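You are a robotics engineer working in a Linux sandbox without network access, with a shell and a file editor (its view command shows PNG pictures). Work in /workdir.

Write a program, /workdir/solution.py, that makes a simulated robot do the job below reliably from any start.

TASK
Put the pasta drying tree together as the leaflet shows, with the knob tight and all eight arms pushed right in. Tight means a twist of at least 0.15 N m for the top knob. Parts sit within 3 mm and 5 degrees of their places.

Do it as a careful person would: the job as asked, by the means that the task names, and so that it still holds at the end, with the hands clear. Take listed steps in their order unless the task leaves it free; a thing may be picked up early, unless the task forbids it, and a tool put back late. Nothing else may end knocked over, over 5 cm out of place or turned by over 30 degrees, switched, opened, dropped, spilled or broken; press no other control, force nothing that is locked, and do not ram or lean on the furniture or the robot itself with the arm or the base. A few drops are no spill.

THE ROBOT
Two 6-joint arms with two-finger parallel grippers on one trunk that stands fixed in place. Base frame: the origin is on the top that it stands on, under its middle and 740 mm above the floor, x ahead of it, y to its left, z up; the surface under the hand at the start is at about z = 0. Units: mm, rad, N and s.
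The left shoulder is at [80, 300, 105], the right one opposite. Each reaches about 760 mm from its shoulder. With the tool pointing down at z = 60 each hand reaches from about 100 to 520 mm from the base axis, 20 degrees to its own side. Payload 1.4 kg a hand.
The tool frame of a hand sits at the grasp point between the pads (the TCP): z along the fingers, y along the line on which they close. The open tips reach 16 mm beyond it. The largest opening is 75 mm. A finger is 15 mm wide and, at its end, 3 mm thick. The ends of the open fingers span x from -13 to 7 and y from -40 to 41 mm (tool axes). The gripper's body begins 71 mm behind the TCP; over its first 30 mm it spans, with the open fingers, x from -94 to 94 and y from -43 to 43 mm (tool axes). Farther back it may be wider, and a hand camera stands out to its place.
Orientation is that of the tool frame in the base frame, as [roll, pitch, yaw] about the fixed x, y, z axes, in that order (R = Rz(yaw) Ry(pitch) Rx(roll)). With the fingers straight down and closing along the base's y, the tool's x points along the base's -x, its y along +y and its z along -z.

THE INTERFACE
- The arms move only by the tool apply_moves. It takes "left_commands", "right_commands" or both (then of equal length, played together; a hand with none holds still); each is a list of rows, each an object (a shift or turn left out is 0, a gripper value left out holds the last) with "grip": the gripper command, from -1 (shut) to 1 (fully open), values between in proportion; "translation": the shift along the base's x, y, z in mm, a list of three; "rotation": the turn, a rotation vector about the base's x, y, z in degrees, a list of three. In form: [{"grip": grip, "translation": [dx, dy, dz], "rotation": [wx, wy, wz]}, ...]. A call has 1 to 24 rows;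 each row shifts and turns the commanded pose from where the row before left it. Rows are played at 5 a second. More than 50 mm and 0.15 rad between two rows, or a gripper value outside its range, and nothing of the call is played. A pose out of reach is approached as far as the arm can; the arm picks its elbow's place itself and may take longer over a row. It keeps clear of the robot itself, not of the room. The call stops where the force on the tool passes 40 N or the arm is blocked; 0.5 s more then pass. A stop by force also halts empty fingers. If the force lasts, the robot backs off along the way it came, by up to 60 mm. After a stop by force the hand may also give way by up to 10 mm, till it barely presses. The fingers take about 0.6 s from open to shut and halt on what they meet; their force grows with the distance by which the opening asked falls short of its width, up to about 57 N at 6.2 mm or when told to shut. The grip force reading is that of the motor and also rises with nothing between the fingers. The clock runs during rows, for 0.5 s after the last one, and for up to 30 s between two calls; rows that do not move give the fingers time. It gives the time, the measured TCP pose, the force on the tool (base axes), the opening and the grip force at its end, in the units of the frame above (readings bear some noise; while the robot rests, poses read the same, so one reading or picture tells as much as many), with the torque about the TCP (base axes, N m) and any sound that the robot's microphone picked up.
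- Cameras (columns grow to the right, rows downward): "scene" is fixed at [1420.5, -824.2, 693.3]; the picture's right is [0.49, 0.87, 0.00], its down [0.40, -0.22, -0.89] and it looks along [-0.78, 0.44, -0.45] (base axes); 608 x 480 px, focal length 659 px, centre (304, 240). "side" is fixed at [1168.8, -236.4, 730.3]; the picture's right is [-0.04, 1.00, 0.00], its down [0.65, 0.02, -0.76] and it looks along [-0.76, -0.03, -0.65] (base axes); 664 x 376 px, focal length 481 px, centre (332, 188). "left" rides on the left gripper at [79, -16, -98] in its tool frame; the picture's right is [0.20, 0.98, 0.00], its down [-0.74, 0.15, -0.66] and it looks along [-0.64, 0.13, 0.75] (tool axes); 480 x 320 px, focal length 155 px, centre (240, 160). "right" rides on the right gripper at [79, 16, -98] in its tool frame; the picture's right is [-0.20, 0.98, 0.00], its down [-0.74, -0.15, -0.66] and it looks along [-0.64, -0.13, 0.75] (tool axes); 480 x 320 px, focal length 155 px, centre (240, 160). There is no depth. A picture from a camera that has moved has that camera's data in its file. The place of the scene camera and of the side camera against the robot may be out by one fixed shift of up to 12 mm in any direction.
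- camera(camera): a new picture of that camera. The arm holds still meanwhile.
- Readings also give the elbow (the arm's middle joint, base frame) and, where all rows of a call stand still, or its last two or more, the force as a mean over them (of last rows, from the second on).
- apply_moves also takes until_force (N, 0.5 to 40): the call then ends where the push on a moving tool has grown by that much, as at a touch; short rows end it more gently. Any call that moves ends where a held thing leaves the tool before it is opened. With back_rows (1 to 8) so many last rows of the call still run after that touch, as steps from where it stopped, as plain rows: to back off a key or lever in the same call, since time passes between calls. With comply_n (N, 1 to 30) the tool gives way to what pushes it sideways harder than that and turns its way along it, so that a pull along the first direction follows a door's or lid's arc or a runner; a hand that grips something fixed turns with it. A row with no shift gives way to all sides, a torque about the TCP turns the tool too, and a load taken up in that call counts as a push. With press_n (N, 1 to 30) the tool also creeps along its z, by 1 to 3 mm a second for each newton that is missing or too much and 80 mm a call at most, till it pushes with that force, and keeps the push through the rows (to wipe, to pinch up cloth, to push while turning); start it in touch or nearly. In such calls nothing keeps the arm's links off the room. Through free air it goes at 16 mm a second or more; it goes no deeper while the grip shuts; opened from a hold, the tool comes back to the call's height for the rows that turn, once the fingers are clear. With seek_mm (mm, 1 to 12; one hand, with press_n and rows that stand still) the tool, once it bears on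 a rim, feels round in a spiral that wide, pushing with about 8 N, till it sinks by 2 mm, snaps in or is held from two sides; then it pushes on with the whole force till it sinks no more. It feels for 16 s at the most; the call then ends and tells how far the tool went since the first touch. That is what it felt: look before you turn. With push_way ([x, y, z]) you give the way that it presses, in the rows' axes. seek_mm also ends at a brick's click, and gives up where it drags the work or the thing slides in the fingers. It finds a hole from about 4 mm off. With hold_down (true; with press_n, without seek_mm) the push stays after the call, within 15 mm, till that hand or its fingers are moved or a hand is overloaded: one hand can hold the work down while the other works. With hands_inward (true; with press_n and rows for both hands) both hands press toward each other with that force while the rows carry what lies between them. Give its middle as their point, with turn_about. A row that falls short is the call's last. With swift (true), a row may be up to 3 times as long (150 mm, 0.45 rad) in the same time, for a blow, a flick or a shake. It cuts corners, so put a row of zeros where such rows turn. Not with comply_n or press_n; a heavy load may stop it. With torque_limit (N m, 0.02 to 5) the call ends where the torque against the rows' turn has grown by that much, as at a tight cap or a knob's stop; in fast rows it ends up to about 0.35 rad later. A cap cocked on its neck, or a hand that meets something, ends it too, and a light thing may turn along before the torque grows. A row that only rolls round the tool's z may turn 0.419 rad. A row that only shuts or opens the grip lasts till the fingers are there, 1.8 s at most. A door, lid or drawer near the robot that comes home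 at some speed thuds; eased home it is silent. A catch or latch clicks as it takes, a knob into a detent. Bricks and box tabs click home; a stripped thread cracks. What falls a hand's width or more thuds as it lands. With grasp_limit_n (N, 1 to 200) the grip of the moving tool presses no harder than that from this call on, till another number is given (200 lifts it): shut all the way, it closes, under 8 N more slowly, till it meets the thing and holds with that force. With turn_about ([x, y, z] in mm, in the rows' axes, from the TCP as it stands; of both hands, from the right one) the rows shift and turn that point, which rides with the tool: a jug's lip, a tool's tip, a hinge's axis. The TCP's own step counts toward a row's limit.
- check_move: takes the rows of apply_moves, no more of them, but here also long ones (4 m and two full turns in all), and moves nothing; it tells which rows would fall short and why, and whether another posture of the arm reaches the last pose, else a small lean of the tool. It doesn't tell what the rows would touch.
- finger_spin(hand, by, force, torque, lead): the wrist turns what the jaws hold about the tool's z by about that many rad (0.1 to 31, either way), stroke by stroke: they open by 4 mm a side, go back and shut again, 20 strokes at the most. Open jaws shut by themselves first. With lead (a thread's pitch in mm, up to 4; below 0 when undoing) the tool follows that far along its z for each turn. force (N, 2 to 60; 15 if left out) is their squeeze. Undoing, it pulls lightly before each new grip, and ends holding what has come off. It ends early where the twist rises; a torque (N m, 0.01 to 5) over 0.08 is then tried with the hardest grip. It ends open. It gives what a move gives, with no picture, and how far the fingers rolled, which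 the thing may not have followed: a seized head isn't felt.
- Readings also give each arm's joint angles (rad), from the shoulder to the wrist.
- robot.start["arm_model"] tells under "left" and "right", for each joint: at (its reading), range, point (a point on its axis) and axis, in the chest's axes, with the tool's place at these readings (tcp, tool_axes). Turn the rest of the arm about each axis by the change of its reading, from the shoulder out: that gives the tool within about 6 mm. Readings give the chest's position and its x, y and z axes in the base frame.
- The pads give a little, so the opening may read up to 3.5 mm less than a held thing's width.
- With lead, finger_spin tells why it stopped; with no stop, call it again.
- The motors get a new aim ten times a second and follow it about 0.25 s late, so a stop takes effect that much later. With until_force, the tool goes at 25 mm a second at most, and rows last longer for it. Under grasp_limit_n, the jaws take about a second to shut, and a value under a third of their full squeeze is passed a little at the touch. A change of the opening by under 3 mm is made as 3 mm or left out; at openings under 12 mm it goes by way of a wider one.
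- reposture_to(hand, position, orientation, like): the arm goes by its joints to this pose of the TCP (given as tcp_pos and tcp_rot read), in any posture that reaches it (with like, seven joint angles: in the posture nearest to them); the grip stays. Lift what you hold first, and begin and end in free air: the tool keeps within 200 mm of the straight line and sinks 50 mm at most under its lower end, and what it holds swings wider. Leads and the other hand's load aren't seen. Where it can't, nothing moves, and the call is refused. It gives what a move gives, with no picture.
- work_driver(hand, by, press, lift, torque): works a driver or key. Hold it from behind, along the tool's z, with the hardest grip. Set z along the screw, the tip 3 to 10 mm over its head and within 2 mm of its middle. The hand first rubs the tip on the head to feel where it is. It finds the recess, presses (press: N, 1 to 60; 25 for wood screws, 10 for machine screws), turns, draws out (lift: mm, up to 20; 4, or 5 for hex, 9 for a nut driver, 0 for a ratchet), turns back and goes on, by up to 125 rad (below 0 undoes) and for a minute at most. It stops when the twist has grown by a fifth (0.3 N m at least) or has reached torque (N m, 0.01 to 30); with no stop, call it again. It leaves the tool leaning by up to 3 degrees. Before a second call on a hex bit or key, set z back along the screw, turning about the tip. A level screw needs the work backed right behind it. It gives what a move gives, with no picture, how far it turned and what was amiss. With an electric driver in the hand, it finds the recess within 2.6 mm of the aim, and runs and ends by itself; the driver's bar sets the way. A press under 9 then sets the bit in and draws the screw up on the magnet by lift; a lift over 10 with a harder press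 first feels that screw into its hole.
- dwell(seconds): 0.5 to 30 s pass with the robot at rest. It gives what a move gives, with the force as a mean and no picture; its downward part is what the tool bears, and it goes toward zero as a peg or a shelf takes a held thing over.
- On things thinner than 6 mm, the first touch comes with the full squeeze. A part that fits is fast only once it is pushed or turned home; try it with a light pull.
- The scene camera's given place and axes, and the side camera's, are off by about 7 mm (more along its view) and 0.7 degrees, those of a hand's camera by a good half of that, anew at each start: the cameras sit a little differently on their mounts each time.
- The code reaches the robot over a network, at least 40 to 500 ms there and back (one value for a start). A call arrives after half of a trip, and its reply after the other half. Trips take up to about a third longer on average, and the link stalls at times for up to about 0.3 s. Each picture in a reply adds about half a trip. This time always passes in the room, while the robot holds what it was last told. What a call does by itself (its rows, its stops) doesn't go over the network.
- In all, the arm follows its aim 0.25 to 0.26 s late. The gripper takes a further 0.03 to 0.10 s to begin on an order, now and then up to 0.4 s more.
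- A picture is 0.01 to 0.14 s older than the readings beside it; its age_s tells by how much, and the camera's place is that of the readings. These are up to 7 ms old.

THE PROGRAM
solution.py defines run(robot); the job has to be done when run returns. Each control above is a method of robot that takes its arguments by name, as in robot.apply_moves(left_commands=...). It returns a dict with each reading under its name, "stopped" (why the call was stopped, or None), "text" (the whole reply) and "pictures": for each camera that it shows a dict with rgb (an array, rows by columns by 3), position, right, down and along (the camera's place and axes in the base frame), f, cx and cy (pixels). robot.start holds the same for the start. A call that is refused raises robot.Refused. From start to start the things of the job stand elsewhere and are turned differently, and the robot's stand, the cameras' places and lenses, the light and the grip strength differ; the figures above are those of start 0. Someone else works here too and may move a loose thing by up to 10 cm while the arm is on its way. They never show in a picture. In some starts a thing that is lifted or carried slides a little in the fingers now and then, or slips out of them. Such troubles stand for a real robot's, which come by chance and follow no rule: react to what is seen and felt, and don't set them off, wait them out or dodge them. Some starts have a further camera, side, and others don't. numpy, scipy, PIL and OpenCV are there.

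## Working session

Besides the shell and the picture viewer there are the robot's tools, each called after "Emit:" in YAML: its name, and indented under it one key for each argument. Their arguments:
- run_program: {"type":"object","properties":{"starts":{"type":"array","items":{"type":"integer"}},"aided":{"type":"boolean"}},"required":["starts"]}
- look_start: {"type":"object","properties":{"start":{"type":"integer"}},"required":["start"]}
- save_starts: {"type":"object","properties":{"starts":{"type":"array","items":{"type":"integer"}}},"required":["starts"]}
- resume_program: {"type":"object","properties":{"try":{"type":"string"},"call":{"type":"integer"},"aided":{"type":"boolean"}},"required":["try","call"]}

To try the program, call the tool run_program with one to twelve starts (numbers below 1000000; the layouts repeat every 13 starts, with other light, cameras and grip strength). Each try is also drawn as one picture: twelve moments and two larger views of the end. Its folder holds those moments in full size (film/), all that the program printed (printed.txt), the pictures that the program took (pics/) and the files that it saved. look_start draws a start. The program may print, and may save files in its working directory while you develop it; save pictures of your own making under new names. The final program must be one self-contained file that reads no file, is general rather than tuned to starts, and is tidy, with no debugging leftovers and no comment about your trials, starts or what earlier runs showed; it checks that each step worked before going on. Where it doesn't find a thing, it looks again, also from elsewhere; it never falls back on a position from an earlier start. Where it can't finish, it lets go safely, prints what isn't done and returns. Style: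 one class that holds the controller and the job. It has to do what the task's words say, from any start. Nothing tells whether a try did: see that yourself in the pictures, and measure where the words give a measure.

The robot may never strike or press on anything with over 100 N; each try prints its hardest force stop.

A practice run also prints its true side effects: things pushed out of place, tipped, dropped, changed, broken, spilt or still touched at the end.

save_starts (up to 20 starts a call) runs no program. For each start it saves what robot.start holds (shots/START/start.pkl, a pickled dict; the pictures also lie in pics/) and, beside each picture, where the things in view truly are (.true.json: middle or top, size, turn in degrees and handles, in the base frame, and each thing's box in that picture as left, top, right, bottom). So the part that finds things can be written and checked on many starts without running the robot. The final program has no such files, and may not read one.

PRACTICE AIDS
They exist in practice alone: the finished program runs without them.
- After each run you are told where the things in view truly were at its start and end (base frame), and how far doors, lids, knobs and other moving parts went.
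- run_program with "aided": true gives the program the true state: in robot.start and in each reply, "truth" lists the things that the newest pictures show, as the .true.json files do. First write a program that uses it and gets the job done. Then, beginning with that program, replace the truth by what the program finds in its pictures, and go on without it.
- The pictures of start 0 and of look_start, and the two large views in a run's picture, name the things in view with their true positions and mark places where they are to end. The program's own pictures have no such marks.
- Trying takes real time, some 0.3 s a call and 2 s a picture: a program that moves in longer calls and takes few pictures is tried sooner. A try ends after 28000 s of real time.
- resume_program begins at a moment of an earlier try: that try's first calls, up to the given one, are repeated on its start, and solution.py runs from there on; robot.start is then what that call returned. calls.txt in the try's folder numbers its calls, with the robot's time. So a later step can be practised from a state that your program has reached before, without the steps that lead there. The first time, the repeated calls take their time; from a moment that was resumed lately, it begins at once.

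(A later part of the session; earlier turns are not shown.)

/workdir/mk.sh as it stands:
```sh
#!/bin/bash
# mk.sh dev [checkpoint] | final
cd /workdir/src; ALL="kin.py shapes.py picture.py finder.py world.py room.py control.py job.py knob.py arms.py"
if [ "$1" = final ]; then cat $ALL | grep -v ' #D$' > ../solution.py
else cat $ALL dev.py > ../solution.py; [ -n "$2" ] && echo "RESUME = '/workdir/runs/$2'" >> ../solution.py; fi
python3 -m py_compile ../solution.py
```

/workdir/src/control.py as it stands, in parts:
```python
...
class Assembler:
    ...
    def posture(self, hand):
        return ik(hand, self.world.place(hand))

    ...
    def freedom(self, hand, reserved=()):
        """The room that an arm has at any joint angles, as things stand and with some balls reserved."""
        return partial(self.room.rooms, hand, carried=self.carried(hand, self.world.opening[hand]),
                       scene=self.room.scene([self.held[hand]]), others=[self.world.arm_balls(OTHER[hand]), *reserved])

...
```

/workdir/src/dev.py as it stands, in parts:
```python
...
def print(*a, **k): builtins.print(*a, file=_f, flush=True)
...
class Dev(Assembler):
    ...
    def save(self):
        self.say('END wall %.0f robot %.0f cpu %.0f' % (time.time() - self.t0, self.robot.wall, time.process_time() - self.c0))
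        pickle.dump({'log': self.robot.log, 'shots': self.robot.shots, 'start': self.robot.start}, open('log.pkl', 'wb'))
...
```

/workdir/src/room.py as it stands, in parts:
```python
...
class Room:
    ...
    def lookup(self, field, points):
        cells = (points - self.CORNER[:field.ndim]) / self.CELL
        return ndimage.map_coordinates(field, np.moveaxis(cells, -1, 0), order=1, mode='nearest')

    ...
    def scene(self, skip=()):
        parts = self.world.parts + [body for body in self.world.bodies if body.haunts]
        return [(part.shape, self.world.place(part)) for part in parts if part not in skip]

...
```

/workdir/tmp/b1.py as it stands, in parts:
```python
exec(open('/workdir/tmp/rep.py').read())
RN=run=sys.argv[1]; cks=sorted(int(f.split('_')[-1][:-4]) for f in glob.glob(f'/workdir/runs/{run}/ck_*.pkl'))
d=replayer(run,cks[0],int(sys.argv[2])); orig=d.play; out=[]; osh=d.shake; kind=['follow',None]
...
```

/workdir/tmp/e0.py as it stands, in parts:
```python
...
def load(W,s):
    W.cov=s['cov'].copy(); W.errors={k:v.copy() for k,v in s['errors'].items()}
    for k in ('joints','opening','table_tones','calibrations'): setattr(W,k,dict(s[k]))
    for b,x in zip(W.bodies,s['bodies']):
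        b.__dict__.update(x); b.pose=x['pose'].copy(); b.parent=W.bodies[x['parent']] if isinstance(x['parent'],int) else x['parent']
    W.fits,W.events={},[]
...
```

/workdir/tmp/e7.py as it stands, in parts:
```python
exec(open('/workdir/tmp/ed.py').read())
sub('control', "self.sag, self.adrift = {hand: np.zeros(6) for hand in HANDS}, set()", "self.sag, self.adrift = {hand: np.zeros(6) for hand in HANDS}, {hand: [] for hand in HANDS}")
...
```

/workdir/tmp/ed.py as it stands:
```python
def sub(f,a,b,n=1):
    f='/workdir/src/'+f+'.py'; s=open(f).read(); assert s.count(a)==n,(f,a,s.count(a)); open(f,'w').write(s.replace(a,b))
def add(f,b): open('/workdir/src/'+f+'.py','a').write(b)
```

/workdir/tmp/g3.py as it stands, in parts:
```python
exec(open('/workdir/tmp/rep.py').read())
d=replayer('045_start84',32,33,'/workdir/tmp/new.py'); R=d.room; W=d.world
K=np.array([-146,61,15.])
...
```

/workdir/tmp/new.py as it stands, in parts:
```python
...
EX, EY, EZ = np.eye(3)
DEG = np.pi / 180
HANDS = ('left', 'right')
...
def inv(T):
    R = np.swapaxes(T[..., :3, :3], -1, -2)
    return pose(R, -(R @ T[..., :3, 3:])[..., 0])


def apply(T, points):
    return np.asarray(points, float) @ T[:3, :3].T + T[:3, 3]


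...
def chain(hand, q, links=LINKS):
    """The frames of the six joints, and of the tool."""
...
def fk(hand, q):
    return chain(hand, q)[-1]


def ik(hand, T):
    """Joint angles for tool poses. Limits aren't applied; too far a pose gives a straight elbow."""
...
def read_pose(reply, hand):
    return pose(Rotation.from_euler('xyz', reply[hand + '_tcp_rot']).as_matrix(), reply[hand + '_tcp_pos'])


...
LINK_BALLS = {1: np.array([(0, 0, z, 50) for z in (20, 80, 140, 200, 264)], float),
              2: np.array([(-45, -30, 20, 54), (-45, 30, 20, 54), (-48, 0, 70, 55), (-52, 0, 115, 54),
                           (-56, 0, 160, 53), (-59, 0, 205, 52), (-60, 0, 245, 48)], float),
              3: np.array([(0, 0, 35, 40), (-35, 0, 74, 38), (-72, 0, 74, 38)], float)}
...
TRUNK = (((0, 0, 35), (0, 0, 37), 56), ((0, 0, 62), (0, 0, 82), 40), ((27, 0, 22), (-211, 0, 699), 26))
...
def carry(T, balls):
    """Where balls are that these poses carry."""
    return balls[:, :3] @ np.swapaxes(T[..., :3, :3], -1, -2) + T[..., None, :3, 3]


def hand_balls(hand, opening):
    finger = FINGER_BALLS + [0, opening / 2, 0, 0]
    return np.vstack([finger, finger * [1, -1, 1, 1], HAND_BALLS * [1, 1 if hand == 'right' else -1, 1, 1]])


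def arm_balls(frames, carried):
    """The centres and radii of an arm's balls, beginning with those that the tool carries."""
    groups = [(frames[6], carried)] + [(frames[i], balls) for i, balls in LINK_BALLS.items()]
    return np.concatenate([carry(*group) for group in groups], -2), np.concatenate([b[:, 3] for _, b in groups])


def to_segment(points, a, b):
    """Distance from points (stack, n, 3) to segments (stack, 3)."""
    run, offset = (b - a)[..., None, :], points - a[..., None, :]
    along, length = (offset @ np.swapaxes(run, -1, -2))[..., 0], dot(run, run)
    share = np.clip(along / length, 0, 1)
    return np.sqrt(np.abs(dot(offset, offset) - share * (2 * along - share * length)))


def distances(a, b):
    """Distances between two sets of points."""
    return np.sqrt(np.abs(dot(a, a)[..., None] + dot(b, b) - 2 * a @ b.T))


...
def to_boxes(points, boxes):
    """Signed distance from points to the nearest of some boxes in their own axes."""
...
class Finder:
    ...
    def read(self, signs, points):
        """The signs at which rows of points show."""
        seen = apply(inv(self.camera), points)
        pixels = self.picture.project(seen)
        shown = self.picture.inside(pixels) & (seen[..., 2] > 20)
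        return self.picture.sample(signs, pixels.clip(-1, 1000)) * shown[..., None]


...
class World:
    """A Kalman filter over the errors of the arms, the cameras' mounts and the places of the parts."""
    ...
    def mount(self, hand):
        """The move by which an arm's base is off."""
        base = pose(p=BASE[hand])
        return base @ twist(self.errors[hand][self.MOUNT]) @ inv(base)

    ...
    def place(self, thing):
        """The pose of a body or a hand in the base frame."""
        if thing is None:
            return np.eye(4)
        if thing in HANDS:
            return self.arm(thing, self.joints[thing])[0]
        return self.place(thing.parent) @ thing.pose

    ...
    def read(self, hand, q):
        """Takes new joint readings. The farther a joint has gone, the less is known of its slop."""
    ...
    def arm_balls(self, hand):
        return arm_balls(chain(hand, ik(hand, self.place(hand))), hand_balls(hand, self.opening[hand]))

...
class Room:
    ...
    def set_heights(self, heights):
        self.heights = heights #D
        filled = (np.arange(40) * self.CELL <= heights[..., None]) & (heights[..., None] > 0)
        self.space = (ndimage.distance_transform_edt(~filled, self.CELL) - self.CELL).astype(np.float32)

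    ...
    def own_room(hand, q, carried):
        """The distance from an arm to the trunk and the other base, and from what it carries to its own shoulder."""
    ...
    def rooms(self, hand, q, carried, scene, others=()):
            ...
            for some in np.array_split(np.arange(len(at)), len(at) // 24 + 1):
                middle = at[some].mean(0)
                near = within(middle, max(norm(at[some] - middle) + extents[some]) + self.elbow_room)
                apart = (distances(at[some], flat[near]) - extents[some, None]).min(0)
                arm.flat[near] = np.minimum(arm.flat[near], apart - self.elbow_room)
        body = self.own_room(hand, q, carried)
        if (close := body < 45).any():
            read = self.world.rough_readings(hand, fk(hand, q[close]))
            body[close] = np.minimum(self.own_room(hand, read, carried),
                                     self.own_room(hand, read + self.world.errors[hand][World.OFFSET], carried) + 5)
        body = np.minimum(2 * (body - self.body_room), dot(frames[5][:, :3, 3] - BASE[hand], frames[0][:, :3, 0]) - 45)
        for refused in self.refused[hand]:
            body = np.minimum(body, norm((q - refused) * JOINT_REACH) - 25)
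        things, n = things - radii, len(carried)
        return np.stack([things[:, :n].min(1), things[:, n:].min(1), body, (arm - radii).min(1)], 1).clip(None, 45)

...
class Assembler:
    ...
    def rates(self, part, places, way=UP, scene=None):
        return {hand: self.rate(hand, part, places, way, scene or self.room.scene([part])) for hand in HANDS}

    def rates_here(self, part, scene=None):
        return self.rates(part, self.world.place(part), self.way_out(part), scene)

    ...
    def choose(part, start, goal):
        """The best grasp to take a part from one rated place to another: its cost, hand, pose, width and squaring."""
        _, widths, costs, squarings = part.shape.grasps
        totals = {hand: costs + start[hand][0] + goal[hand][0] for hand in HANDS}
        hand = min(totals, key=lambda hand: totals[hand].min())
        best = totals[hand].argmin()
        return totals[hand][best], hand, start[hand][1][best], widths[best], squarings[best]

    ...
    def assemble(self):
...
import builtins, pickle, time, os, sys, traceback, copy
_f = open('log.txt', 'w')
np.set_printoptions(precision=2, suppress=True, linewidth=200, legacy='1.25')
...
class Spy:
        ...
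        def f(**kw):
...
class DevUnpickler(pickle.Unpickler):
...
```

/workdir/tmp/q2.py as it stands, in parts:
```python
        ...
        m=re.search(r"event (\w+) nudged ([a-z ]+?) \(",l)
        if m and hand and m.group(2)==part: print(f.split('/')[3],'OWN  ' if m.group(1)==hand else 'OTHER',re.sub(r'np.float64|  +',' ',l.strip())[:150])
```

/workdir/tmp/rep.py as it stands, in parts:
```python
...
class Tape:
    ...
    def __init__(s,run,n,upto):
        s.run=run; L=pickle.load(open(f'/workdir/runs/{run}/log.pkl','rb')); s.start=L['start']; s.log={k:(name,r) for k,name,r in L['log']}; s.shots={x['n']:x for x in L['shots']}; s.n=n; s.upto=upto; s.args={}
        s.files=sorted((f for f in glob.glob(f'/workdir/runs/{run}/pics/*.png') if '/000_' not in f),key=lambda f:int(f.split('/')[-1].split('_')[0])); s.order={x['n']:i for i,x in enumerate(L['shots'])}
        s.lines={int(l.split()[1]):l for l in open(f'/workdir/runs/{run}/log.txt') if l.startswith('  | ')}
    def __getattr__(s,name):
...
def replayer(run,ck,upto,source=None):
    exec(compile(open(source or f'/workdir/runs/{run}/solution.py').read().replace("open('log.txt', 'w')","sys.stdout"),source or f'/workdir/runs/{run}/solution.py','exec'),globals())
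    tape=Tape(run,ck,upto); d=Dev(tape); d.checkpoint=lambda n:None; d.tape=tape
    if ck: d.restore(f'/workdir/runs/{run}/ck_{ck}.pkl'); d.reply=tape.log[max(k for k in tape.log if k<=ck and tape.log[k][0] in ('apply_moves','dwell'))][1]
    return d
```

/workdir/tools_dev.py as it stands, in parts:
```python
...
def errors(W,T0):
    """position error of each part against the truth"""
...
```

```bash
cd /workdir && cat > tmp/g4.py <<'EOF'
exec(open('/workdir/tmp/rep.py').read())
d=replayer('046_start88',846,850); d.say=lambda *a:None
try: d.assemble()
except Stop: pass
W=d.world; R=d.room; h='left'; q=d.posture(h); P=builtins.print
P('true q',q/DEG,'read',W.joints[h]/DEG,'cmd',ik(h,d.aim[h])/DEG)
P('rooms',d.freedom(h)(q[None]))
F=chain(h,q)
for i,b in LINK_BALLS.items():
    c=carry(F[i],b)
    for x,r in zip(c,b[:,3]):
        P(i,x.round(),r,'trunk',[round(float(to_segment(x[None],np.array(a,float),np.array(e,float))[0]-rr-r)) for a,e,rr in TRUNK],'space %.0f'%(R.lookup(R.space,x[None])[0]-r),'wall %.0f'%(x@R.wall[0]-R.wall[1]-r), 'parts %.0f'%min(to_boxes(apply(inv(T),x[None]),s.boxes)[0]-r for s,T in R.scene()))
c,r=W.arm_balls('right'); c2,r2=W.arm_balls('left'); P('other',(distances(c,c2)-r[:,None]-r2).min(), W.joints['right']/DEG)
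P('errors',W.errors[h][:6]*U, W.errors[h][6:12]/DEG)
EOF
./py tmp/g4.py; ls runs/046_start88/pics | sed -n 500,530p | tr '\n' ' '
```

```text
  | 850 apply_moves None ["  | 850 apply_moves None ['the left forearm leant on something, up to 5 N']"]
true q [-98.81  -9.11 130.55  67.62 -22.78  27.88] read [-96.63  -9.79 130.62  69.68 -21.19  28.24] cmd [-97.57 -10.52 131.74  69.21 -22.08  28.95]
rooms [[38.41 45.   13.42 45.  ]]
1 [ 57. 283. 125.] 50.0 trunk [196, 202, 214] space 252 wall 579 parts 102
1 [ 59. 293. 184.] 50.0 trunk [227, 226, 229] space 260 wall 587 parts 151
1 [ 60. 302. 243.] 50.0 trunk [265, 258, 244] space 276 wall 594 parts 205
1 [ 62. 312. 302.] 50.0 trunk [308, 297, 260] space 295 wall 602 parts 261
1 [ 63. 322. 366.] 50.0 trunk [358, 343, 278] space 315 wall 610 parts 322
2 [ 27. 286. 394.] 54.0 trunk [348, 330, 232] space 272 wall 556 parts 330
2 [ 87. 277. 394.] 54.0 trunk [350, 332, 250] space 293 wall 591 parts 310
2 [ 50. 238. 370.] 55.0 trunk [301, 282, 194] space 236 wall 537 parts 272
2 [ 44. 198. 350.] 54.0 trunk [263, 242, 154] space 196 wall 506 parts 232
2 [ 38. 158. 330.] 53.0 trunk [226, 203, 115] space 159 wall 474 parts 193
2 [ 32. 118. 309.] 52.0 trunk [190, 166, 77] space 124 wall 443 parts 157
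2 [ 27.  84. 289.] 48.0 trunk [163, 137, 48] space 100 wall 419 parts 131
3 [ 27.  90. 255.] 40.0 trunk [141, 116, 52] space 112 wall 432 parts 133
3 [ 23.  61. 210.] 38.0 trunk [91, 66, 21] space 94 wall 411 parts 115
3 [ 17.  25. 205.] 38.0 trunk [76, 48, -7] space 73 wall 381 parts 99
other 240.3129501526609 [  8.99  -0.89  82.51  72.19 -19.84 109.11]
errors [-2.92  2.14  1.71  0.31 -0.91 -0.01] [-0.39  0.26  0.24 -3.28 -1.11  1.65]
789_right.png 793_right.json 793_right.png 796_right.json 796_right.png 801_right.json 801_right.png 804_right.json 804_right.png 809_right.json 809_right.png 810_left.json 810_left.png 817_right.json 817_right.png 818_left.json 818_left.png 821_right.json 821_right.png 822_left.json 822_left.png 827_right.json 827_right.png 828_left.json 828_left.png 833_right.json 833_right.png 834_left.json 834_left.png 839_right.json 839_right.png 
```

```bash
cd /workdir && cat > tmp/g5.py <<'EOF'
exec(open('/workdir/tmp/rep.py').read())
P=__import__('builtins').print
runs=sorted(f.split('/')[-1] for f in glob.glob('/workdir/runs/04[2-6]_start*') if os.path.exists(f+'/log.pkl'))
exec(compile(open('/workdir/tmp/new.py').read().replace("open('log.txt', 'w')","sys.stdout"),'new','exec'),globals())
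out=[]
for run in runs:
    ck=max(int(f.split('_')[-1][:-4]) for f in glob.glob(f'/workdir/runs/{run}/ck_*.pkl'))
    state,n=DevUnpickler(open(f'/workdir/runs/{run}/ck_{ck}.pkl','rb')).load(); W=state['world']
    L=pickle.load(open(f'/workdir/runs/{run}/log.pkl','rb'))['log']
    L=[(n,r) for n,name,r in L if name=='apply_moves']
    for h in HANDS:
        read=ik(h,np.array([read_pose(r,h) for n,r in L])); own=read+W.errors[h][6:12]
        true=ik(h,W.mount(h)@fk(h,own))
        def gaps(q):
            F=chain(h,q); res=[]
            for T,b in ((F[3],LINK_BALLS[3]),(F[2],LINK_BALLS[2]),(F[6],hand_balls(h,40))):
                c=carry(T,b); res.append(np.min([(to_segment(c,np.array(a,float),np.array(e,float))-rr-b[:,3]).min(1) for a,e,rr in TRUNK],0))
            return np.array(res).T
        G=[gaps(q) for q in (read,own,true)]
        for k in range(3):
            i=(G[1][:,k]+G[2][:,k]).argmin(); out.append((k,G[0][i,k],G[1][i,k],G[2][i,k],run,h,L[i][0],(true[i]/DEG).round()))
for k in range(3):
    P(('wrist','forearm','hand')[k])
    for o in sorted((o for o in out if o[0]==k),key=lambda o:o[2]+o[3])[:9]: P('  read %.0f own %.0f true %.0f'%o[1:4],*o[4:])
EOF
./py tmp/g5.py
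```

```text
Traceback (most recent call last):
  File "/workdir/tmp/g5.py", line 3, in <module>
    runs=sorted(f.split('/')[-1] for f in glob.glob('/workdir/runs/04[2-6]_start*') if os.path.exists(f+'/log.pkl'))
  File "/workdir/tmp/g5.py", line 3, in <genexpr>
    runs=sorted(f.split('/')[-1] for f in glob.glob('/workdir/runs/04[2-6]_start*') if os.path.exists(f+'/log.pkl'))
                                                                                       ^^
NameError: name 'os' is not defined. Did you forget to import 'os'?
```

```bash
cd /workdir && sed -i '1a import os' tmp/g5.py && ./py tmp/g5.py
```

```text
wrist
  read 4 own 0 true -7 046_start88 left 850 [-99.  -9. 130.  68. -23.  28.]
  read 2 own 0 true -3 044_start66 left 738 [-100.  -14.  142.   48.  -15.   34.]
  read 8 own 4 true -5 042_start53 left 870 [-97.  -9. 138.  55.  -3.  36.]
  read 10 own 8 true -0 046_start79 left 734 [-96.  -9. 138.  55.  -3.  37.]
  read 10 own 10 true 3 043_start58 left 659 [-107.  -17.  121.   80.   32. -104.]
  read 9 own 9 true 10 045_start76 left 341 [-119.  -24.  145.   13.   10.   10.]
  read 14 own 14 true 9 044_start71 right 929 [103.  -5. 101.  67.  62. -56.]
  read 15 own 15 true 12 042_start44 right 284 [107.  14.  68.  62.  18. -26.]
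  read 19 own 17 true 10 042_start39 left 1054 [-93. -10. 139.  54.  -2.  34.]
forearm
  read 1 own 1 true -5 042_start90 right 611 [100.  47.  61.  51. -10. -71.]
  read -1 own -1 true -2 042_start77 right 315 [100.  47.  60.  57. -10. -96.]
  read 4 own 2 true -0 044_start129 right 296 [ 99.  48.  60.  56. -12. -91.]
  read -0 own 1 true 3 044_start66 right 346 [ 99.  37.  78.  48.  -6. -98.]
  read -1 own 4 true 4 044_start65 right 277 [99. 29. 87. 40. 19. 37.]
  read 7 own 8 true 6 046_start96 right 307 [ 98.  28.  93.  36. -28. -50.]
  read 7 own 10 true 8 045_start76 left 1384 [-99.  43.  53.  43.  18. -95.]
  read 3 own 9 true 9 043_start52 right 397 [97. 30. 89. 33. 15. 27.]
  read 4 own 9 true 10 045_start78 right 270 [99. 34. 77. 51. 19. 45.]
hand
  read 6 own -1 true -5 046_start93 right 270 [ 83.  19. 119.  -2. -36. -12.]
  read 4 own 2 true -0 046_start94 right 248 [ 86.  12. 127.  -9. -15. -13.]
  read 5 own 5 true 3 044_start129 right 836 [84. 35. 82. 54.  2. 11.]
  read 5 own 5 true 3 042_start90 left 1217 [-90.   1. 125.  60. -17.  15.]
  read 7 own 5 true 5 043_start52 right 388 [98. 21. 89. 41. 18. 30.]
  read 13 own 7 true 3 043_start54 right 358 [ 87.  15. 122.  -3. -25. -23.]
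  read 14 own 5 true 5 044_start65 left 871 [-91.  -1. 131.  55. -13.  20.]
  read 5 own 5 true 7 042_start77 left 863 [-89.   1. 125.  59. -17.  16.]
  read 8 own 9 true 3 042_start90 right 1185 [84. 35. 81. 54.  2. 12.]
```

```bash
cd /workdir && cat > tmp/e8.py <<'EOF'
exec(open('/workdir/tmp/ed.py').read())
sub('room', '''            body[close] = np.minimum(self.own_room(hand, read, carried),
                                     self.own_room(hand, read + self.world.errors[hand][World.OFFSET], carried) + 5)
''', '''            true = self.own_room(hand, read + self.world.errors[hand][World.OFFSET], carried)
            body[close] = np.minimum(self.own_room(hand, read, carried), np.minimum(true, body[close]) + 5)
''')
EOF
python3 tmp/e8.py; cp tmp/new.py tmp/old.py; ./mk.sh dev; cp solution.py tmp/new.py
cat > tmp/g6.py <<'EOF'
exec(open('/workdir/tmp/rep.py').read())
import os,re
P=__import__('builtins').print
src=sys.argv[1]
runs=sorted(f.split('/')[-1] for f in glob.glob('/workdir/runs/04[4-6]_start*') if os.path.exists(f+'/log.pkl'))
for run in runs:
    log=open(f'/workdir/runs/{run}/log.txt').read()
    m=re.findall(r'\[(\d+) #\d+ t=\d+\] STEP tighten the knob 1',log); k=re.findall(r'\[(\d+) #\d+ t=\d+\] STEP fit the knob 1',log)
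    if not m or not k: continue
    d=replayer(run,int(k[0]),int(k[0])+1,src); W=d.world; knob=W.part['knob']
    d.room.views=[]; 
    d2=replayer(run,int(m[0]),int(m[0])+1,src); d.room.set_heights(d2.room.heights)
    s=d.rates_here(knob); g=d.rates(knob,W.place(W.part['post'])@d.JOINTS['knob'].seat,22*EZ)
    a='%.1f/%.1f'%(d.choose(knob,s,g)[0],min(c.min() for c,_ in s.values()))
    b=[round(min(c.min() for c,_ in d2.rates_here(x).values()),1) for x in d2.world.dowels]
    P(run,int(run.split('start')[1])%13,a,b,flush=True)
EOF
(./py tmp/g6.py /workdir/tmp/old.py > tmp/o1.txt 2>&1 &  ./py tmp/g6.py /workdir/tmp/new.py > tmp/o2.txt 2>&1; wait); diff tmp/o1.txt tmp/o2.txt | cut -c1-120; wc -l tmp/o1.txt
```

```text
6c6
< FileNotFoundError: [Errno 2] No such file or directory: '/workdir/runs/<function run at 0x7f5fc2d367a0>/log.pkl'
---
> FileNotFoundError: [Errno 2] No such file or directory: '/workdir/runs/<function run at 0x7fbb1ad867a0>/log.pkl'
6 tmp/o1.txt
```

```bash
cd /workdir && sed -i 's/for run in runs:/for rn in runs:/; s/{run}/{rn}/g; s/replayer(run,/replayer(rn,/g; s/P(run,int(run.split/P(rn,int(rn.split/' tmp/g6.py && (./py tmp/g6.py /workdir/tmp/old.py > tmp/o1.txt 2>&1 &  ./py tmp/g6.py /workdir/tmp/new.py > tmp/o2.txt 2>&1; wait); diff tmp/o1.txt tmp/o2.txt | sed 's/np.float64//g' | cut -c1-140; wc -l tmp/o1.txt
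```

```text
13c13
< 045_start78 0 inf/0.0 [0.2, 0.6, 0.6, 0.1, 0.3, 1.3, 3.0, 3.1]
---
> 045_start78 0 inf/0.8 [0.2, 0.6, 0.6, 0.1, 0.3, 1.3, 3.0, 3.1]
28 tmp/o1.txt
```

```bash
cd /workdir && sed 's/np.float64//g' tmp/o2.txt | cut -c1-140
```

```text
044_start129 12 inf/1.1 [0.2, 0.4, 0.4, 0.2, 0.4, 1.3, 2.4, 2.4]
044_start65 0 inf/0.3 [0.3, 1.3, 3.0, 3.0, 0.1, 0.5, 0.6, 0.2]
044_start66 1 inf/0.7 [inf, 3.4, 3.4, 0.2, 0.1, 0.5, 0.5, 0.2]
044_start68 3 1.6/0.0 [0.1, 0.3, 0.3, 0.1, 7.3, 3.2, 1.3, 0.4]
044_start69 4 3.7/0.0 [1.1, 1.2, 0.8, 0.1, 0.2, 0.4, 0.4, 0.1]
044_start70 5 5.4/0.0 [0.2, 0.4, 0.4, 0.2, 0.7, 3.8, 4.3, inf]
044_start71 6 12.5/1.7 [0.5, 1.3, 1.7, 2.4, 0.1, 0.5, 0.5, 0.1]
044_start72 7 2.0/0.0 [0.1, 0.6, 0.6, 0.1, 0.1, 1.3, 2.5, 1.6]
044_start74 9 4.8/0.0 [0.1, 0.5, 0.4, 0.1, 1.2, 1.1, 0.7, 0.1]
045_start73 8 2.5/0.0 [0.1, 0.5, 0.5, 0.1, 0.2, 0.7, 0.6, 0.1]
045_start75 10 3.6/0.0 [0.2, 0.7, 0.6, 0.2, inf, 21.7, 7.4, 1.0]
045_start76 11 14.0/0.0 [0.1, 0.3, 0.3, 0.1, 0.4, 1.6, 3.6, 4.2]
045_start78 0 inf/0.8 [0.2, 0.6, 0.6, 0.1, 0.3, 1.3, 3.0, 3.1]
045_start80 2 2.1/0.0 [0.2, 0.4, 0.4, 0.1, 12.8, 3.9, 1.7, 0.4]
045_start81 3 1.7/0.0 [0.4, 1.2, 3.2, 6.0, 0.1, 0.3, 0.3, 0.1]
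045_start82 4 2.8/0.0 [0.1, 0.4, 0.4, 0.1, 0.0, 0.9, 1.2, 1.1]
045_start83 5 4.5/0.0 [0.1, 0.4, 0.4, 0.2, 0.6, 4.1, 4.4, inf]
045_start84 6 12.2/1.6 [0.4, 1.3, 1.6, 2.4, 0.1, 0.5, 0.5, 0.1]
045_start87 9 4.3/0.0 [0.2, 0.4, 0.4, 0.1, 0.1, 0.7, 1.1, 1.2]
046_start79 1 inf/4.4 [0.3, 3.3, 3.4, inf, 0.2, 0.5, 0.5, 0.1]
046_start85 7 2.0/0.0 [0.1, 1.3, 2.5, 1.6, 0.1, 0.5, 0.6, 0.1]
046_start86 8 2.0/0.0 [0.1, 0.4, 0.5, 0.1, 0.1, 0.6, 0.8, 0.2]
046_start88 10 3.4/0.0 [0.2, 0.6, 0.6, 0.2, 0.9, 6.6, 22.5, inf]
046_start89 11 12.7/0.1 [0.1, 0.3, 0.4, 0.1, 4.7, 3.2, 1.5, 0.6]
046_start93 2 2.1/0.0 [0.1, 0.3, 0.4, 0.2, 0.4, 1.8, 3.8, 12.4]
046_start94 3 1.5/0.0 [0.1, 0.3, 0.3, 0.1, 6.4, 3.2, 1.3, 0.4]
046_start96 5 7.8/0.0 [0.1, 0.3, 0.5, 0.2, 0.6, 4.4, 4.2, inf]
046_start97 6 13.5/3.1 [2.3, 1.6, 1.3, 0.4, 0.1, 0.5, 0.5, 0.1]
```

```bash
cd /workdir && cat > tmp/g7.py <<'EOF'
exec(open('/workdir/tmp/rep.py').read())
for rn,ck in (('046_start88',846),):
  for src in ('old','new'):
    d=replayer(rn,ck,ck,f'/workdir/tmp/{src}.py')
    try: d.assemble()
    except Stop: pass
    q=np.array([[-98.81,-9.11,130.55,67.62,-22.78,27.88]])*DEG
    builtins.print(src,d.freedom('left')(q))
EOF
./py tmp/g7.py | cut -c1-170; ./lg 046_start97 | awk '/fit the pale hub 1/{p=1} /fit the collar/{p=0} p' | cut -c1-150 | head -30
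```

```text
[846 #0 t=0] STEP push in arm 6 1
[846 #0 t=0] PAIR ('dark hub', 0) 2 5.0 [ 7. 10. 27.]
[846 #0 t=0] FETCH dowel direct 5.0 left detour inf None
[846 #0 t=0] TAKE left dowel [  1.95   7.26  -2.74  45.46 -59.24  64.92] [-93.03  -5.9  141.4   51.61 -23.96  34.84]
old [[41.68 45.   13.37 45.  ]]
[846 #0 t=0] STEP push in arm 6 1
[846 #0 t=0] PAIR ('dark hub', 0) 2 5.0 [ 7. 10. 27.]
[846 #0 t=0] FETCH dowel direct 5.0 left detour inf None
[846 #0 t=0] TAKE left dowel [  1.95   7.26   2.74  96.5   74.04 -67.57] [-21.03 -28.43 156.    45.77  23.92 -67.72]
new [[41.68 45.    2.04 45.  ]]
[145 #51 t=275] STEP fit the pale hub 1
[145 #51 t=275] FETCH pale hub direct 15.9 right detour 9.7 (4.6, 'right', array([ 494.87, -323.9 , 29. ]))
[145 #51 t=275] TAKE right pale hub [ -0. 5.66 18.66 100.85 100.85 -41.77] [ 10.97 12.12 122.31 21.41 39.4 54.7 ]
[151 #52 t=313] hover [ 0.01 -0.06 0.02 0. -0. 0.01] [0.28 0.52 0.39 0.11 0.17 0.18]
[154 #53 t=318] at grasp [ 1.26 -0.63 -0.2 0.23 0.03 0.14]
[157 #54 t=322] lifted 57.7 [-0.31 -0.2 -1.31 -0.07 -0.2 0.1 ] [0.29 0.61 0.38 0.29 0.28 0.46]
[161 #55 t=331] put pale hub [-1.14 0.46 -1.23 0.17 -0.09 -0.1 ]
[164 #56 t=334] FETCH pale hub direct 0.1 right detour inf None
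[164 #56 t=334] TAKE right pale hub [ 0. 0. 13. 90.74 90.74 -52.39] [-21.04 33.9 92.99 50.37 -29.86 95.51]
[167 #57 t=338] hover [ 0. -0.18 0.05 -0.06 -0. 0.1 ] [0.29 0.53 0.33 0.14 0.29 0.15]
[170 #58 t=342] at grasp [ 1.79 1.11 1.03 -0.05 0.31 0.22]
[175 #61 t=346] lifted 57.6 [-3.02 -0.75 32.4 -0.23 17.22 -0.09] [ 1.11 9.66 7.38 11.14 0.55 1.55]
[175 #61 t=346] FAILURE the pale hub can't be put in its place as it is held
[175 #61 t=346] STEP fit the pale hub 2
[181 #64 t=356] event right nudged pale hub (0.36, 143) (0.96, 136) [ 0.09 -0.88 5.61 -3.03 -0.1 0. ]
[187 #68 t=367] MATE pale hub ['right', 'left'] [ 2.31 -1.55 100.2 ] [ 13.04 -22.65 112.25 53.47 -48.42 -44.66]
[193 #70 t=385] event left nudged post (0.53, 504) (0.87, 508) [-0.29 -1.06 -0.01 -1.14 0.64 -5.82]
[193 #70 t=385] centred 6.2
[198 #72 t=401] centred 1.7
[201 #74 t=406] centred 0.4
[202 #74 t=412] eased 76 0j [-0.9 1.19 82.25] [1.3, -2.0, 8.2]
[203 #74 t=417] eased 70 0j [-0.72 3.68 82.54] [-0.7, 0.2, 6.8]
[205 #76 t=417] looked [ 1.43 4.83 83.03]
[211 #78 t=435] centred 1.3
[216 #80 t=451] centred 2.9
[221 #82 t=467] centred 3.0
[222 #82 t=473] eased 77 0j [ 0.02 0.52 82.71] [0.0, -1.1, 2.7]
[223 #82 t=478] eased 71 0j [-0.69 -1.2 72.19] [0.9, -0.5, 1.7]
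[224 #82 t=483] eased 53 0j [-0.43 -0.59 54.37] [0.7, -0.3, 0.0]
[225 #82 t=488] eased 35 0j [ 0.02 -1.34 35.74] [0.5, -0.2, 0.5]
```

```bash
cd /workdir && cp -r src bak/src_047 && ./mk.sh dev
```

```text
(no output)
```

Emit:
run_program:
  starts: [92,95,99,100,101,102,104,106,110,142]

```text
start 92: the program ran to its end; ended at 4595 s after 2227 calls; force stops 0; side effects: tree foot on the floor; tree cross on the floor; tree post on the floor; tree hub1 on the floor; tree arm3 on the floor; tree arm4 on the floor; picture: runs/047_start92/film.png
truly, at the start (base frame, mm): lower cross foot middle [453.0, -194.0, 15.0], turned -29.0 degrees; upper cross foot middle [218.0, 49.0, 15.0], turned -135.0 degrees; pasta tree post middle [546.0, -340.0, 14.0], turned 134.0 degrees; pale hub middle [341.0, -339.0, 13.0], turned -82.0 degrees; drying arm middle [675.0, -442.0, 18.0], turned 168.0 degrees; drying arm middle [644.0, -435.0, 18.0], turned 168.0 degrees; drying arm middle [613.0, -429.0, 18.0], turned 168.0 degrees; drying arm middle [581.0, -422.0, 18.0], turned 168.0 degrees; dark hub middle [563.0, -647.0, 13.0], turned -68.0 degrees; drying arm middle [144.0, 76.0, 18.0], turned 137.0 degrees; drying arm middle [121.0, 98.0, 18.0], turned 137.0 degrees; drying arm middle [98.0, 120.0, 18.0], turned 137.0 degrees; drying arm middle [74.0, 142.0, 18.0], turned 137.0 degrees; spacer collar middle [271.0, -99.0, 15.0], turned -134.0 degrees; top knob middle [1.0, 196.0, 18.0], turned 59.0 degrees; dowel rest middle [629.0, -432.0, 8.0], turned -102.0 degrees
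truly, at the end (base frame, mm): lower cross foot middle [445.0, 197.0, -725.0], turned 115.0 degrees; upper cross foot middle [444.0, 197.0, -725.0], turned 25.0 degrees; pasta tree post middle [688.0, 271.0, -711.0], turned -55.0 degrees; pale hub middle [723.0, 333.0, -704.0], turned -28.0 degrees; drying arm middle [674.0, -442.0, 18.0], turned 168.0 degrees; drying arm middle [642.0, -435.0, 18.0], turned 168.0 degrees; drying arm middle [629.0, 471.0, -734.0], turned 10.0 degrees; drying arm middle [68.0, 1253.0, -734.0], turned 30.0 degrees; drying arm middle [103.0, 1515.0, -734.0], turned 127.0 degrees; leaflet middle [373.0, -714.0, 133.0], turned 144.0 degrees

start 95: the program ran to its end; ended at 2080 s after 964 calls; force stops 0; side effects: none; picture: runs/047_start95/film.png
truly, at the start (base frame, mm): lower cross foot middle [258.0, -188.0, 15.0], turned 29.0 degrees; upper cross foot middle [237.0, -33.0, 15.0], turned -169.0 degrees; pasta tree post middle [213.0, -524.0, 14.0], turned 80.0 degrees; pale hub middle [210.0, -359.0, 13.0], turned -81.0 degrees; drying arm middle [286.0, -733.0, 18.0], turned 102.0 degrees; drying arm middle [280.0, -701.0, 18.0], turned 102.0 degrees; drying arm middle [273.0, -670.0, 18.0], turned 102.0 degrees; drying arm middle [266.0, -639.0, 18.0], turned 102.0 degrees; dark hub middle [138.0, -751.0, 13.0], turned -150.0 degrees; drying arm middle [276.0, 57.0, 18.0], turned 95.0 degrees; drying arm middle [273.0, 89.0, 18.0], turned 95.0 degrees; drying arm middle [270.0, 121.0, 18.0], turned 95.0 degrees; drying arm middle [267.0, 153.0, 18.0], turned 95.0 degrees; spacer collar middle [104.0, 97.0, 15.0], turned 165.0 degrees; top knob middle [311.0, 218.0, 18.0], turned 149.0 degrees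; dowel rest middle [272.0, 104.0, 8.0], turned -175.0 degrees
truly, at the end (base frame, mm): lower cross foot middle [302.0, -120.0, 15.0], turned -6.0 degrees; upper cross foot middle [302.0, -120.0, 15.0], turned -96.0 degrees; pasta tree post middle [302.0, -120.0, 152.0], turned -6.0 degrees; pale hub middle [302.0, -120.0, 223.0], turned -97.0 degrees; drying arm middle [362.0, -196.0, 276.0], turned -144.0 degrees; drying arm middle [290.0, -216.0, 219.0], turned 169.0 degrees; drying arm middle [241.0, -44.0, 275.0], turned -137.0 degrees; drying arm middle [398.0, -133.0, 219.0], turned 78.0 degrees; dark hub middle [302.0, -119.0, 279.0], turned -52.0 degrees; drying arm middle [205.0, -106.0, 219.0], turned -112.0 degrees; drying arm middle [313.0, -23.0, 219.0], turned -173.0 degrees; drying arm middle [379.0, -61.0, 275.0], turned 129.0 degrees; drying arm middle [227.0, -181.0, 275.0], turned -54.0 degrees; spacer collar middle [301.0, -119.0, 251.0], turned 46.0 degrees; top knob middle [302.0, -120.0, 309.0], turned 164.0 degrees

start 99: the program ran to its end; ended at 2442 s after 1304 calls; force stops 0; side effects: none; picture: runs/047_start99/film.png
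truly, at the start (base frame, mm): lower cross foot middle [248.0, -430.0, 15.0], turned -5.0 degrees; upper cross foot middle [268.0, -98.0, 15.0], turned -128.0 degrees; pasta tree post middle [239.0, -550.0, 14.0], turned 90.0 degrees; pale hub middle [195.0, -791.0, 13.0], turned -20.0 degrees; drying arm middle [310.0, -722.0, 18.0], turned 84.0 degrees; drying arm middle [313.0, -691.0, 18.0], turned 84.0 degrees; drying arm middle [316.0, -659.0, 18.0], turned 84.0 degrees; drying arm middle [320.0, -627.0, 18.0], turned 84.0 degrees; dark hub middle [85.0, -714.0, 13.0], turned -92.0 degrees; drying arm middle [293.0, 43.0, 18.0], turned 93.0 degrees; drying arm middle [292.0, 75.0, 18.0], turned 93.0 degrees; drying arm middle [290.0, 107.0, 18.0], turned 93.0 degrees; drying arm middle [289.0, 139.0, 18.0], turned 93.0 degrees; spacer collar middle [210.0, -280.0, 15.0], turned -161.0 degrees; top knob middle [91.0, 145.0, 18.0], turned -81.0 degrees; dowel rest middle [291.0, 90.0, 8.0], turned -177.0 degrees
truly, at the end (base frame, mm): lower cross foot middle [341.0, -148.0, 15.0], turned 43.0 degrees; upper cross foot middle [342.0, -148.0, 15.0], turned 133.0 degrees; pasta tree post middle [342.0, -148.0, 152.0], turned -48.0 degrees; pale hub middle [341.0, -148.0, 223.0], turned 132.0 degrees; drying arm middle [349.0, -51.0, 276.0], turned 179.0 degrees; drying arm middle [438.0, -156.0, 275.0], turned 81.0 degrees; drying arm middle [336.0, -245.0, 275.0], turned -7.0 degrees; drying arm middle [406.0, -221.0, 219.0], turned 37.0 degrees; dark hub middle [341.0, -148.0, 279.0], turned -3.0 degrees; drying arm middle [269.0, -214.0, 219.0], turned -50.0 degrees; drying arm middle [274.0, -78.0, 219.0], turned -122.0 degrees; drying arm middle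 [244.0, -143.0, 275.0], turned -107.0 degrees; drying arm middle [413.0, -82.0, 219.0], turned 137.0 degrees; spacer collar middle [342.0, -149.0, 251.0], turned -160.0 degrees; top knob middle [342.0, -148.0, 309.0], turned -162.0 degrees

start 100: the program ran to its end; ended at 2228 s after 971 calls; force stops 0; side effects: none; picture: runs/047_start100/film.png
truly, at the start (base frame, mm): lower cross foot middle [276.0, -209.0, 15.0], turned 128.0 degrees; upper cross foot middle [223.0, -43.0, 15.0], turned -177.0 degrees; pasta tree post middle [249.0, -535.0, 14.0], turned 93.0 degrees; pale hub middle [57.0, -655.0, 13.0], turned 137.0 degrees; drying arm middle [273.0, -705.0, 18.0], turned 106.0 degrees; drying arm middle [264.0, -674.0, 18.0], turned 106.0 degrees; drying arm middle [255.0, -643.0, 18.0], turned 106.0 degrees; drying arm middle [246.0, -613.0, 18.0], turned 106.0 degrees; dark hub middle [206.0, -441.0, 13.0], turned -51.0 degrees; drying arm middle [285.0, 33.0, 18.0], turned 71.0 degrees; drying arm middle [295.0, 64.0, 18.0], turned 71.0 degrees; drying arm middle [306.0, 94.0, 18.0], turned 71.0 degrees; drying arm middle [316.0, 124.0, 18.0], turned 71.0 degrees; spacer collar middle [75.0, 51.0, 15.0], turned 22.0 degrees; top knob middle [124.0, 190.0, 18.0], turned 4.0 degrees; dowel rest middle [300.0, 78.0, 8.0], turned 161.0 degrees
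truly, at the end (base frame, mm): lower cross foot middle [289.0, -131.0, 15.0], turned -167.0 degrees; upper cross foot middle [289.0, -131.0, 15.0], turned 104.0 degrees; pasta tree post middle [289.0, -131.0, 152.0], turned -77.0 degrees; pale hub middle [289.0, -131.0, 223.0], turned -77.0 degrees; drying arm middle [371.0, -183.0, 276.0], turned 54.0 degrees; drying arm middle [206.0, -80.0, 276.0], turned 62.0 degrees; drying arm middle [263.0, -37.0, 219.0], turned -160.0 degrees; drying arm middle [310.0, -226.0, 219.0], turned 178.0 degrees; dark hub middle [289.0, -131.0, 279.0], turned -32.0 degrees; drying arm middle [383.0, -107.0, 219.0], turned 118.0 degrees; drying arm middle [194.0, -154.0, 219.0], turned -78.0 degrees; drying arm middle [343.0, -50.0, 275.0], turned 150.0 degrees; drying arm middle [238.0, -214.0, 275.0], turned -33.0 degrees; spacer collar middle [289.0, -131.0, 251.0], turned -117.0 degrees; top knob middle [289.0, -131.0, 309.0], turned -77.0 degrees

start 101: the program ran to its end; ended at 2998 s after 1279 calls; force stops 0; side effects: none; picture: runs/047_start101/film.png
truly, at the start (base frame, mm): lower cross foot middle [321.0, -165.0, 15.0], turned 42.0 degrees; upper cross foot middle [207.0, -52.0, 15.0], turned -111.0 degrees; pasta tree post middle [498.0, -334.0, 14.0], turned 129.0 degrees; pale hub middle [427.0, -262.0, 13.0], turned 176.0 degrees; drying arm middle [737.0, -423.0, 18.0], turned 149.0 degrees; drying arm middle [709.0, -407.0, 18.0], turned 149.0 degrees; drying arm middle [682.0, -390.0, 18.0], turned 149.0 degrees; drying arm middle [654.0, -374.0, 18.0], turned 149.0 degrees; dark hub middle [588.0, -515.0, 13.0], turned -64.0 degrees; drying arm middle [190.0, 103.0, 18.0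], turned 138.0 degrees; drying arm middle [167.0, 125.0, 18.0], turned 138.0 degrees; drying arm middle [143.0, 146.0, 18.0], turned 138.0 degrees; drying arm middle [119.0, 168.0, 18.0], turned 138.0 degrees; spacer collar middle [99.0, -8.0, 15.0], turned -31.0 degrees; top knob middle [-51.0, 122.0, 18.0], turned -76.0 degrees; leaflet middle [358.0, -617.0, 133.0], turned 130.0 degrees
truly, at the end (base frame, mm): lower cross foot middle [300.0, -100.0, 15.0], turned 73.0 degrees; upper cross foot middle [300.0, -100.0, 15.0], turned 164.0 degrees; pasta tree post middle [300.0, -100.0, 152.0], turned -107.0 degrees; pale hub middle [300.0, -100.0, 223.0], turned 163.0 degrees; drying arm middle [346.0, -185.0, 276.0], turned -153.0 degrees; drying arm middle [252.0, -15.0, 275.0], turned -165.0 degrees; drying arm middle [393.0, -129.0, 219.0], turned -94.0 degrees; drying arm middle [329.0, -7.0, 219.0], turned 163.0 degrees; dark hub middle [300.0, -99.0, 279.0], turned 28.0 degrees; drying arm middle [206.0, -75.0, 219.0], turned -108.0 degrees; drying arm middle [271.0, -192.0, 219.0], turned 149.0 degrees; drying arm middle [215.0, -146.0, 276.0], turned -65.0 degrees; drying arm middle [385.0, -52.0, 275.0], turned 133.0 degrees; spacer collar middle [301.0, -100.0, 251.0], turned 5.0 degrees; top knob middle [300.0, -100.0, 309.0], turned 139.0 degrees; leaflet middle [358.0, -617.0, 133.0], turned 130.0 degrees

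start 102: the program ran to its end; ended at 2504 s after 1008 calls; force stops 0; side effects: none; picture: runs/047_start102/film.png
truly, at the start (base frame, mm): lower cross foot middle [429.0, -132.0, 15.0], turned 138.0 degrees; upper cross foot middle [245.0, -229.0, 15.0], turned 36.0 degrees; pasta tree post middle [520.0, -358.0, 14.0], turned 127.0 degrees; pale hub middle [379.0, -335.0, 13.0], turned -47.0 degrees; drying arm middle [711.0, -489.0, 18.0], turned 117.0 degrees; drying arm middle [697.0, -460.0, 18.0], turned 117.0 degrees; drying arm middle [682.0, -432.0, 18.0], turned 117.0 degrees; drying arm middle [668.0, -403.0, 18.0], turned 117.0 degrees; dark hub middle [602.0, -642.0, 13.0], turned 57.0 degrees; drying arm middle [200.0, 62.0, 18.0], turned 116.0 degrees; drying arm middle [186.0, 91.0, 18.0], turned 116.0 degrees; drying arm middle [172.0, 119.0, 18.0], turned 116.0 degrees; drying arm middle [158.0, 148.0, 18.0], turned 116.0 degrees; spacer collar middle [128.0, -167.0, 15.0], turned 131.0 degrees; top knob middle [-96.0, 53.0, 18.0], turned 80.0 degrees; dowel rest middle [179.0, 104.0, 8.0], turned -154.0 degrees
truly, at the end (base frame, mm): lower cross foot middle [307.0, -88.0, 15.0], turned 162.0 degrees; upper cross foot middle [307.0, -88.0, 15.0], turned 72.0 degrees; pasta tree post middle [307.0, -88.0, 152.0], turned -108.0 degrees; pale hub middle [307.0, -88.0, 223.0], turned -18.0 degrees; drying arm middle [350.0, -175.0, 275.0], turned -140.0 degrees; drying arm middle [393.0, -43.0, 276.0], turned -6.0 degrees; drying arm middle [263.0, -2.0, 276.0], turned -153.0 degrees; drying arm middle [335.0, 5.0, 219.0], turned 164.0 degrees; dark hub middle [307.0, -88.0, 279.0], turned 117.0 degrees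; drying arm middle [279.0, -181.0, 219.0], turned -19.0 degrees; drying arm middle [399.0, -118.0, 219.0], turned 70.0 degrees; drying arm middle [219.0, -130.0, 275.0], turned 111.0 degrees; drying arm middle [213.0, -61.0, 219.0], turned 61.0 degrees; spacer collar middle [307.0, -88.0, 251.0], turned 155.0 degrees; top knob middle [307.0, -88.0, 309.0], turned 140.0 degrees; leaflet middle [360.0, -663.0, 133.0], turned 137.0 degrees

start 104: the program ran to its end; ended at 2218 s after 1077 calls; force stops 0; side effects: none; picture: runs/047_start104/film.png
truly, at the start (base frame, mm): lower cross foot middle [310.0, -325.0, 15.0], turned 78.0 degrees; upper cross foot middle [256.0, -39.0, 15.0], turned -86.0 degrees; pasta tree post middle [519.0, -335.0, 14.0], turned 142.0 degrees; pale hub middle [407.0, -185.0, 13.0], turned -136.0 degrees; drying arm middle [671.0, -428.0, 18.0], turned 138.0 degrees; drying arm middle [647.0, -406.0, 18.0], turned 138.0 degrees; drying arm middle [624.0, -384.0, 18.0], turned 138.0 degrees; drying arm middle [600.0, -363.0, 18.0], turned 138.0 degrees; dark hub middle [547.0, -530.0, 13.0], turned -1.0 degrees; drying arm middle [153.0, 82.0, 18.0], turned 144.0 degrees; drying arm middle [128.0, 101.0, 18.0], turned 144.0 degrees; drying arm middle [102.0, 120.0, 18.0], turned 144.0 degrees; drying arm middle [76.0, 139.0, 18.0], turned 144.0 degrees; spacer collar middle [185.0, -179.0, 15.0], turned -51.0 degrees; top knob middle [19.0, 167.0, 18.0], turned -118.0 degrees; leaflet middle [426.0, -649.0, 133.0], turned 134.0 degrees
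truly, at the end (base frame, mm): lower cross foot middle [342.0, -31.0, 15.0], turned -94.0 degrees; upper cross foot middle [342.0, -31.0, 15.0], turned 176.0 degrees; pasta tree post middle [342.0, -31.0, 152.0], turned -94.0 degrees; pale hub middle [342.0, -31.0, 223.0], turned 176.0 degrees; drying arm middle [407.0, -103.0, 275.0], turned 28.0 degrees; drying arm middle [279.0, 43.0, 275.0], turned -137.0 degrees; drying arm middle [439.0, -40.0, 219.0], turned -82.0 degrees; drying arm middle [350.0, 66.0, 219.0], turned 177.0 degrees; dark hub middle [342.0, -31.0, 279.0], turned 131.0 degrees; drying arm middle [333.0, -128.0, 219.0], turned 159.0 degrees; drying arm middle [246.0, -22.0, 219.0], turned -100.0 degrees; drying arm middle [414.0, 35.0, 275.0], turned 146.0 degrees; drying arm middle [269.0, -95.0, 275.0], turned 127.0 degrees; spacer collar middle [342.0, -32.0, 251.0], turned -86.0 degrees; top knob middle [342.0, -31.0, 309.0], turned -54.0 degrees; leaflet middle [426.0, -649.0, 133.0], turned 134.0 degrees

start 106: the program ran to its end; ended at 2521 s after 1140 calls; force stops 0; side effects: none; picture: runs/047_start106/film.png
truly, at the start (base frame, mm): lower cross foot middle [414.0, -303.0, 15.0], turned -148.0 degrees; upper cross foot middle [302.0, -120.0, 15.0], turned -38.0 degrees; pasta tree post middle [482.0, -373.0, 14.0], turned 130.0 degrees; pale hub middle [473.0, -527.0, 13.0], turned -131.0 degrees; drying arm middle [693.0, -433.0, 18.0], turned 148.0 degrees; drying arm middle [666.0, -416.0, 18.0], turned 148.0 degrees; drying arm middle [638.0, -399.0, 18.0], turned 148.0 degrees; drying arm middle [611.0, -382.0, 18.0], turned 148.0 degrees; dark hub middle [554.0, -598.0, 13.0], turned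 165.0 degrees; drying arm middle [212.0, 57.0, 18.0], turned 149.0 degrees; drying arm middle [185.0, 74.0, 18.0], turned 149.0 degrees; drying arm middle [157.0, 90.0, 18.0], turned 149.0 degrees; drying arm middle [130.0, 107.0, 18.0], turned 149.0 degrees; spacer collar middle [144.0, -168.0, 15.0], turned 134.0 degrees; top knob middle [23.0, 139.0, 18.0], turned -42.0 degrees; dowel rest middle [653.0, -408.0, 8.0], turned -122.0 degrees
truly, at the end (base frame, mm): lower cross foot middle [304.0, -101.0, 15.0], turned -108.0 degrees; upper cross foot middle [304.0, -101.0, 15.0], turned -18.0 degrees; pasta tree post middle [304.0, -101.0, 152.0], turned -108.0 degrees; pale hub middle [304.0, -102.0, 223.0], turned -18.0 degrees; drying arm middle [258.0, -16.0, 276.0], turned 172.0 degrees; drying arm middle [395.0, -136.0, 219.0], turned -116.0 degrees; drying arm middle [349.0, -188.0, 275.0], turned -157.0 degrees; drying arm middle [213.0, -69.0, 219.0], turned 72.0 degrees; dark hub middle [304.0, -101.0, 279.0], turned -152.0 degrees; drying arm middle [273.0, -194.0, 219.0], turned 147.0 degrees; drying arm middle [336.0, -10.0, 219.0], turned -33.0 degrees; drying arm middle [217.0, -145.0, 275.0], turned -68.0 degrees; drying arm middle [388.0, -53.0, 275.0], turned 134.0 degrees; spacer collar middle [304.0, -103.0, 251.0], turned 154.0 degrees; top knob middle [304.0, -101.0, 309.0], turned -122.0 degrees; leaflet middle [371.0, -711.0, 133.0], turned 145.0 degrees

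start 110: the program ran to its end; ended at 2732 s after 1103 calls; force stops 0; side effects: none; picture: runs/047_start110/film.png
truly, at the start (base frame, mm): lower cross foot middle [330.0, -207.0, 15.0], turned 65.0 degrees; upper cross foot middle [175.0, -54.0, 15.0], turned 46.0 degrees; pasta tree post middle [540.0, -335.0, 14.0], turned 132.0 degrees; pale hub middle [426.0, -310.0, 13.0], turned 37.0 degrees; drying arm middle [698.0, -412.0, 18.0], turned 122.0 degrees; drying arm middle [681.0, -385.0, 18.0], turned 122.0 degrees; drying arm middle [664.0, -358.0, 18.0], turned 122.0 degrees; drying arm middle [647.0, -331.0, 18.0], turned 122.0 degrees; dark hub middle [476.0, -547.0, 13.0], turned 38.0 degrees; drying arm middle [178.0, 42.0, 18.0], turned 129.0 degrees; drying arm middle [158.0, 66.0, 18.0], turned 129.0 degrees; drying arm middle [138.0, 91.0, 18.0], turned 129.0 degrees; drying arm middle [117.0, 116.0, 18.0], turned 129.0 degrees; spacer collar middle [38.0, 131.0, 15.0], turned 86.0 degrees; dowel rest middle [673.0, -372.0, 8.0], turned -148.0 degrees; dowel rest middle [148.0, 78.0, 8.0], turned -141.0 degrees
truly, at the end (base frame, mm): lower cross foot middle [301.0, -108.0, 15.0], turned 76.0 degrees; upper cross foot middle [301.0, -108.0, 15.0], turned -14.0 degrees; pasta tree post middle [301.0, -108.0, 152.0], turned -104.0 degrees; pale hub middle [301.0, -108.0, 223.0], turned 76.0 degrees; drying arm middle [251.0, -25.0, 276.0], turned -147.0 degrees; drying arm middle [386.0, -60.0, 275.0], turned 107.0 degrees; drying arm middle [328.0, -14.0, 219.0], turned 165.0 degrees; drying arm middle [395.0, -134.0, 219.0], turned -92.0 degrees; dark hub middle [301.0, -108.0, 279.0], turned 121.0 degrees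; drying arm middle [280.0, -204.0, 219.0], turned 153.0 degrees; drying arm middle [206.0, -89.0, 219.0], turned -105.0 degrees; drying arm middle [217.0, -157.0, 275.0], turned 106.0 degrees; drying arm middle [349.0, -193.0, 275.0], turned 28.0 degrees; spacer collar middle [301.0, -109.0, 251.0], turned -6.0 degrees; top knob middle [301.0, -108.0, 309.0], turned -20.0 degrees; leaflet middle [250.0, -625.0, 133.0], turned 134.0 degrees

start 142: the simulator could not run this start; take another
```

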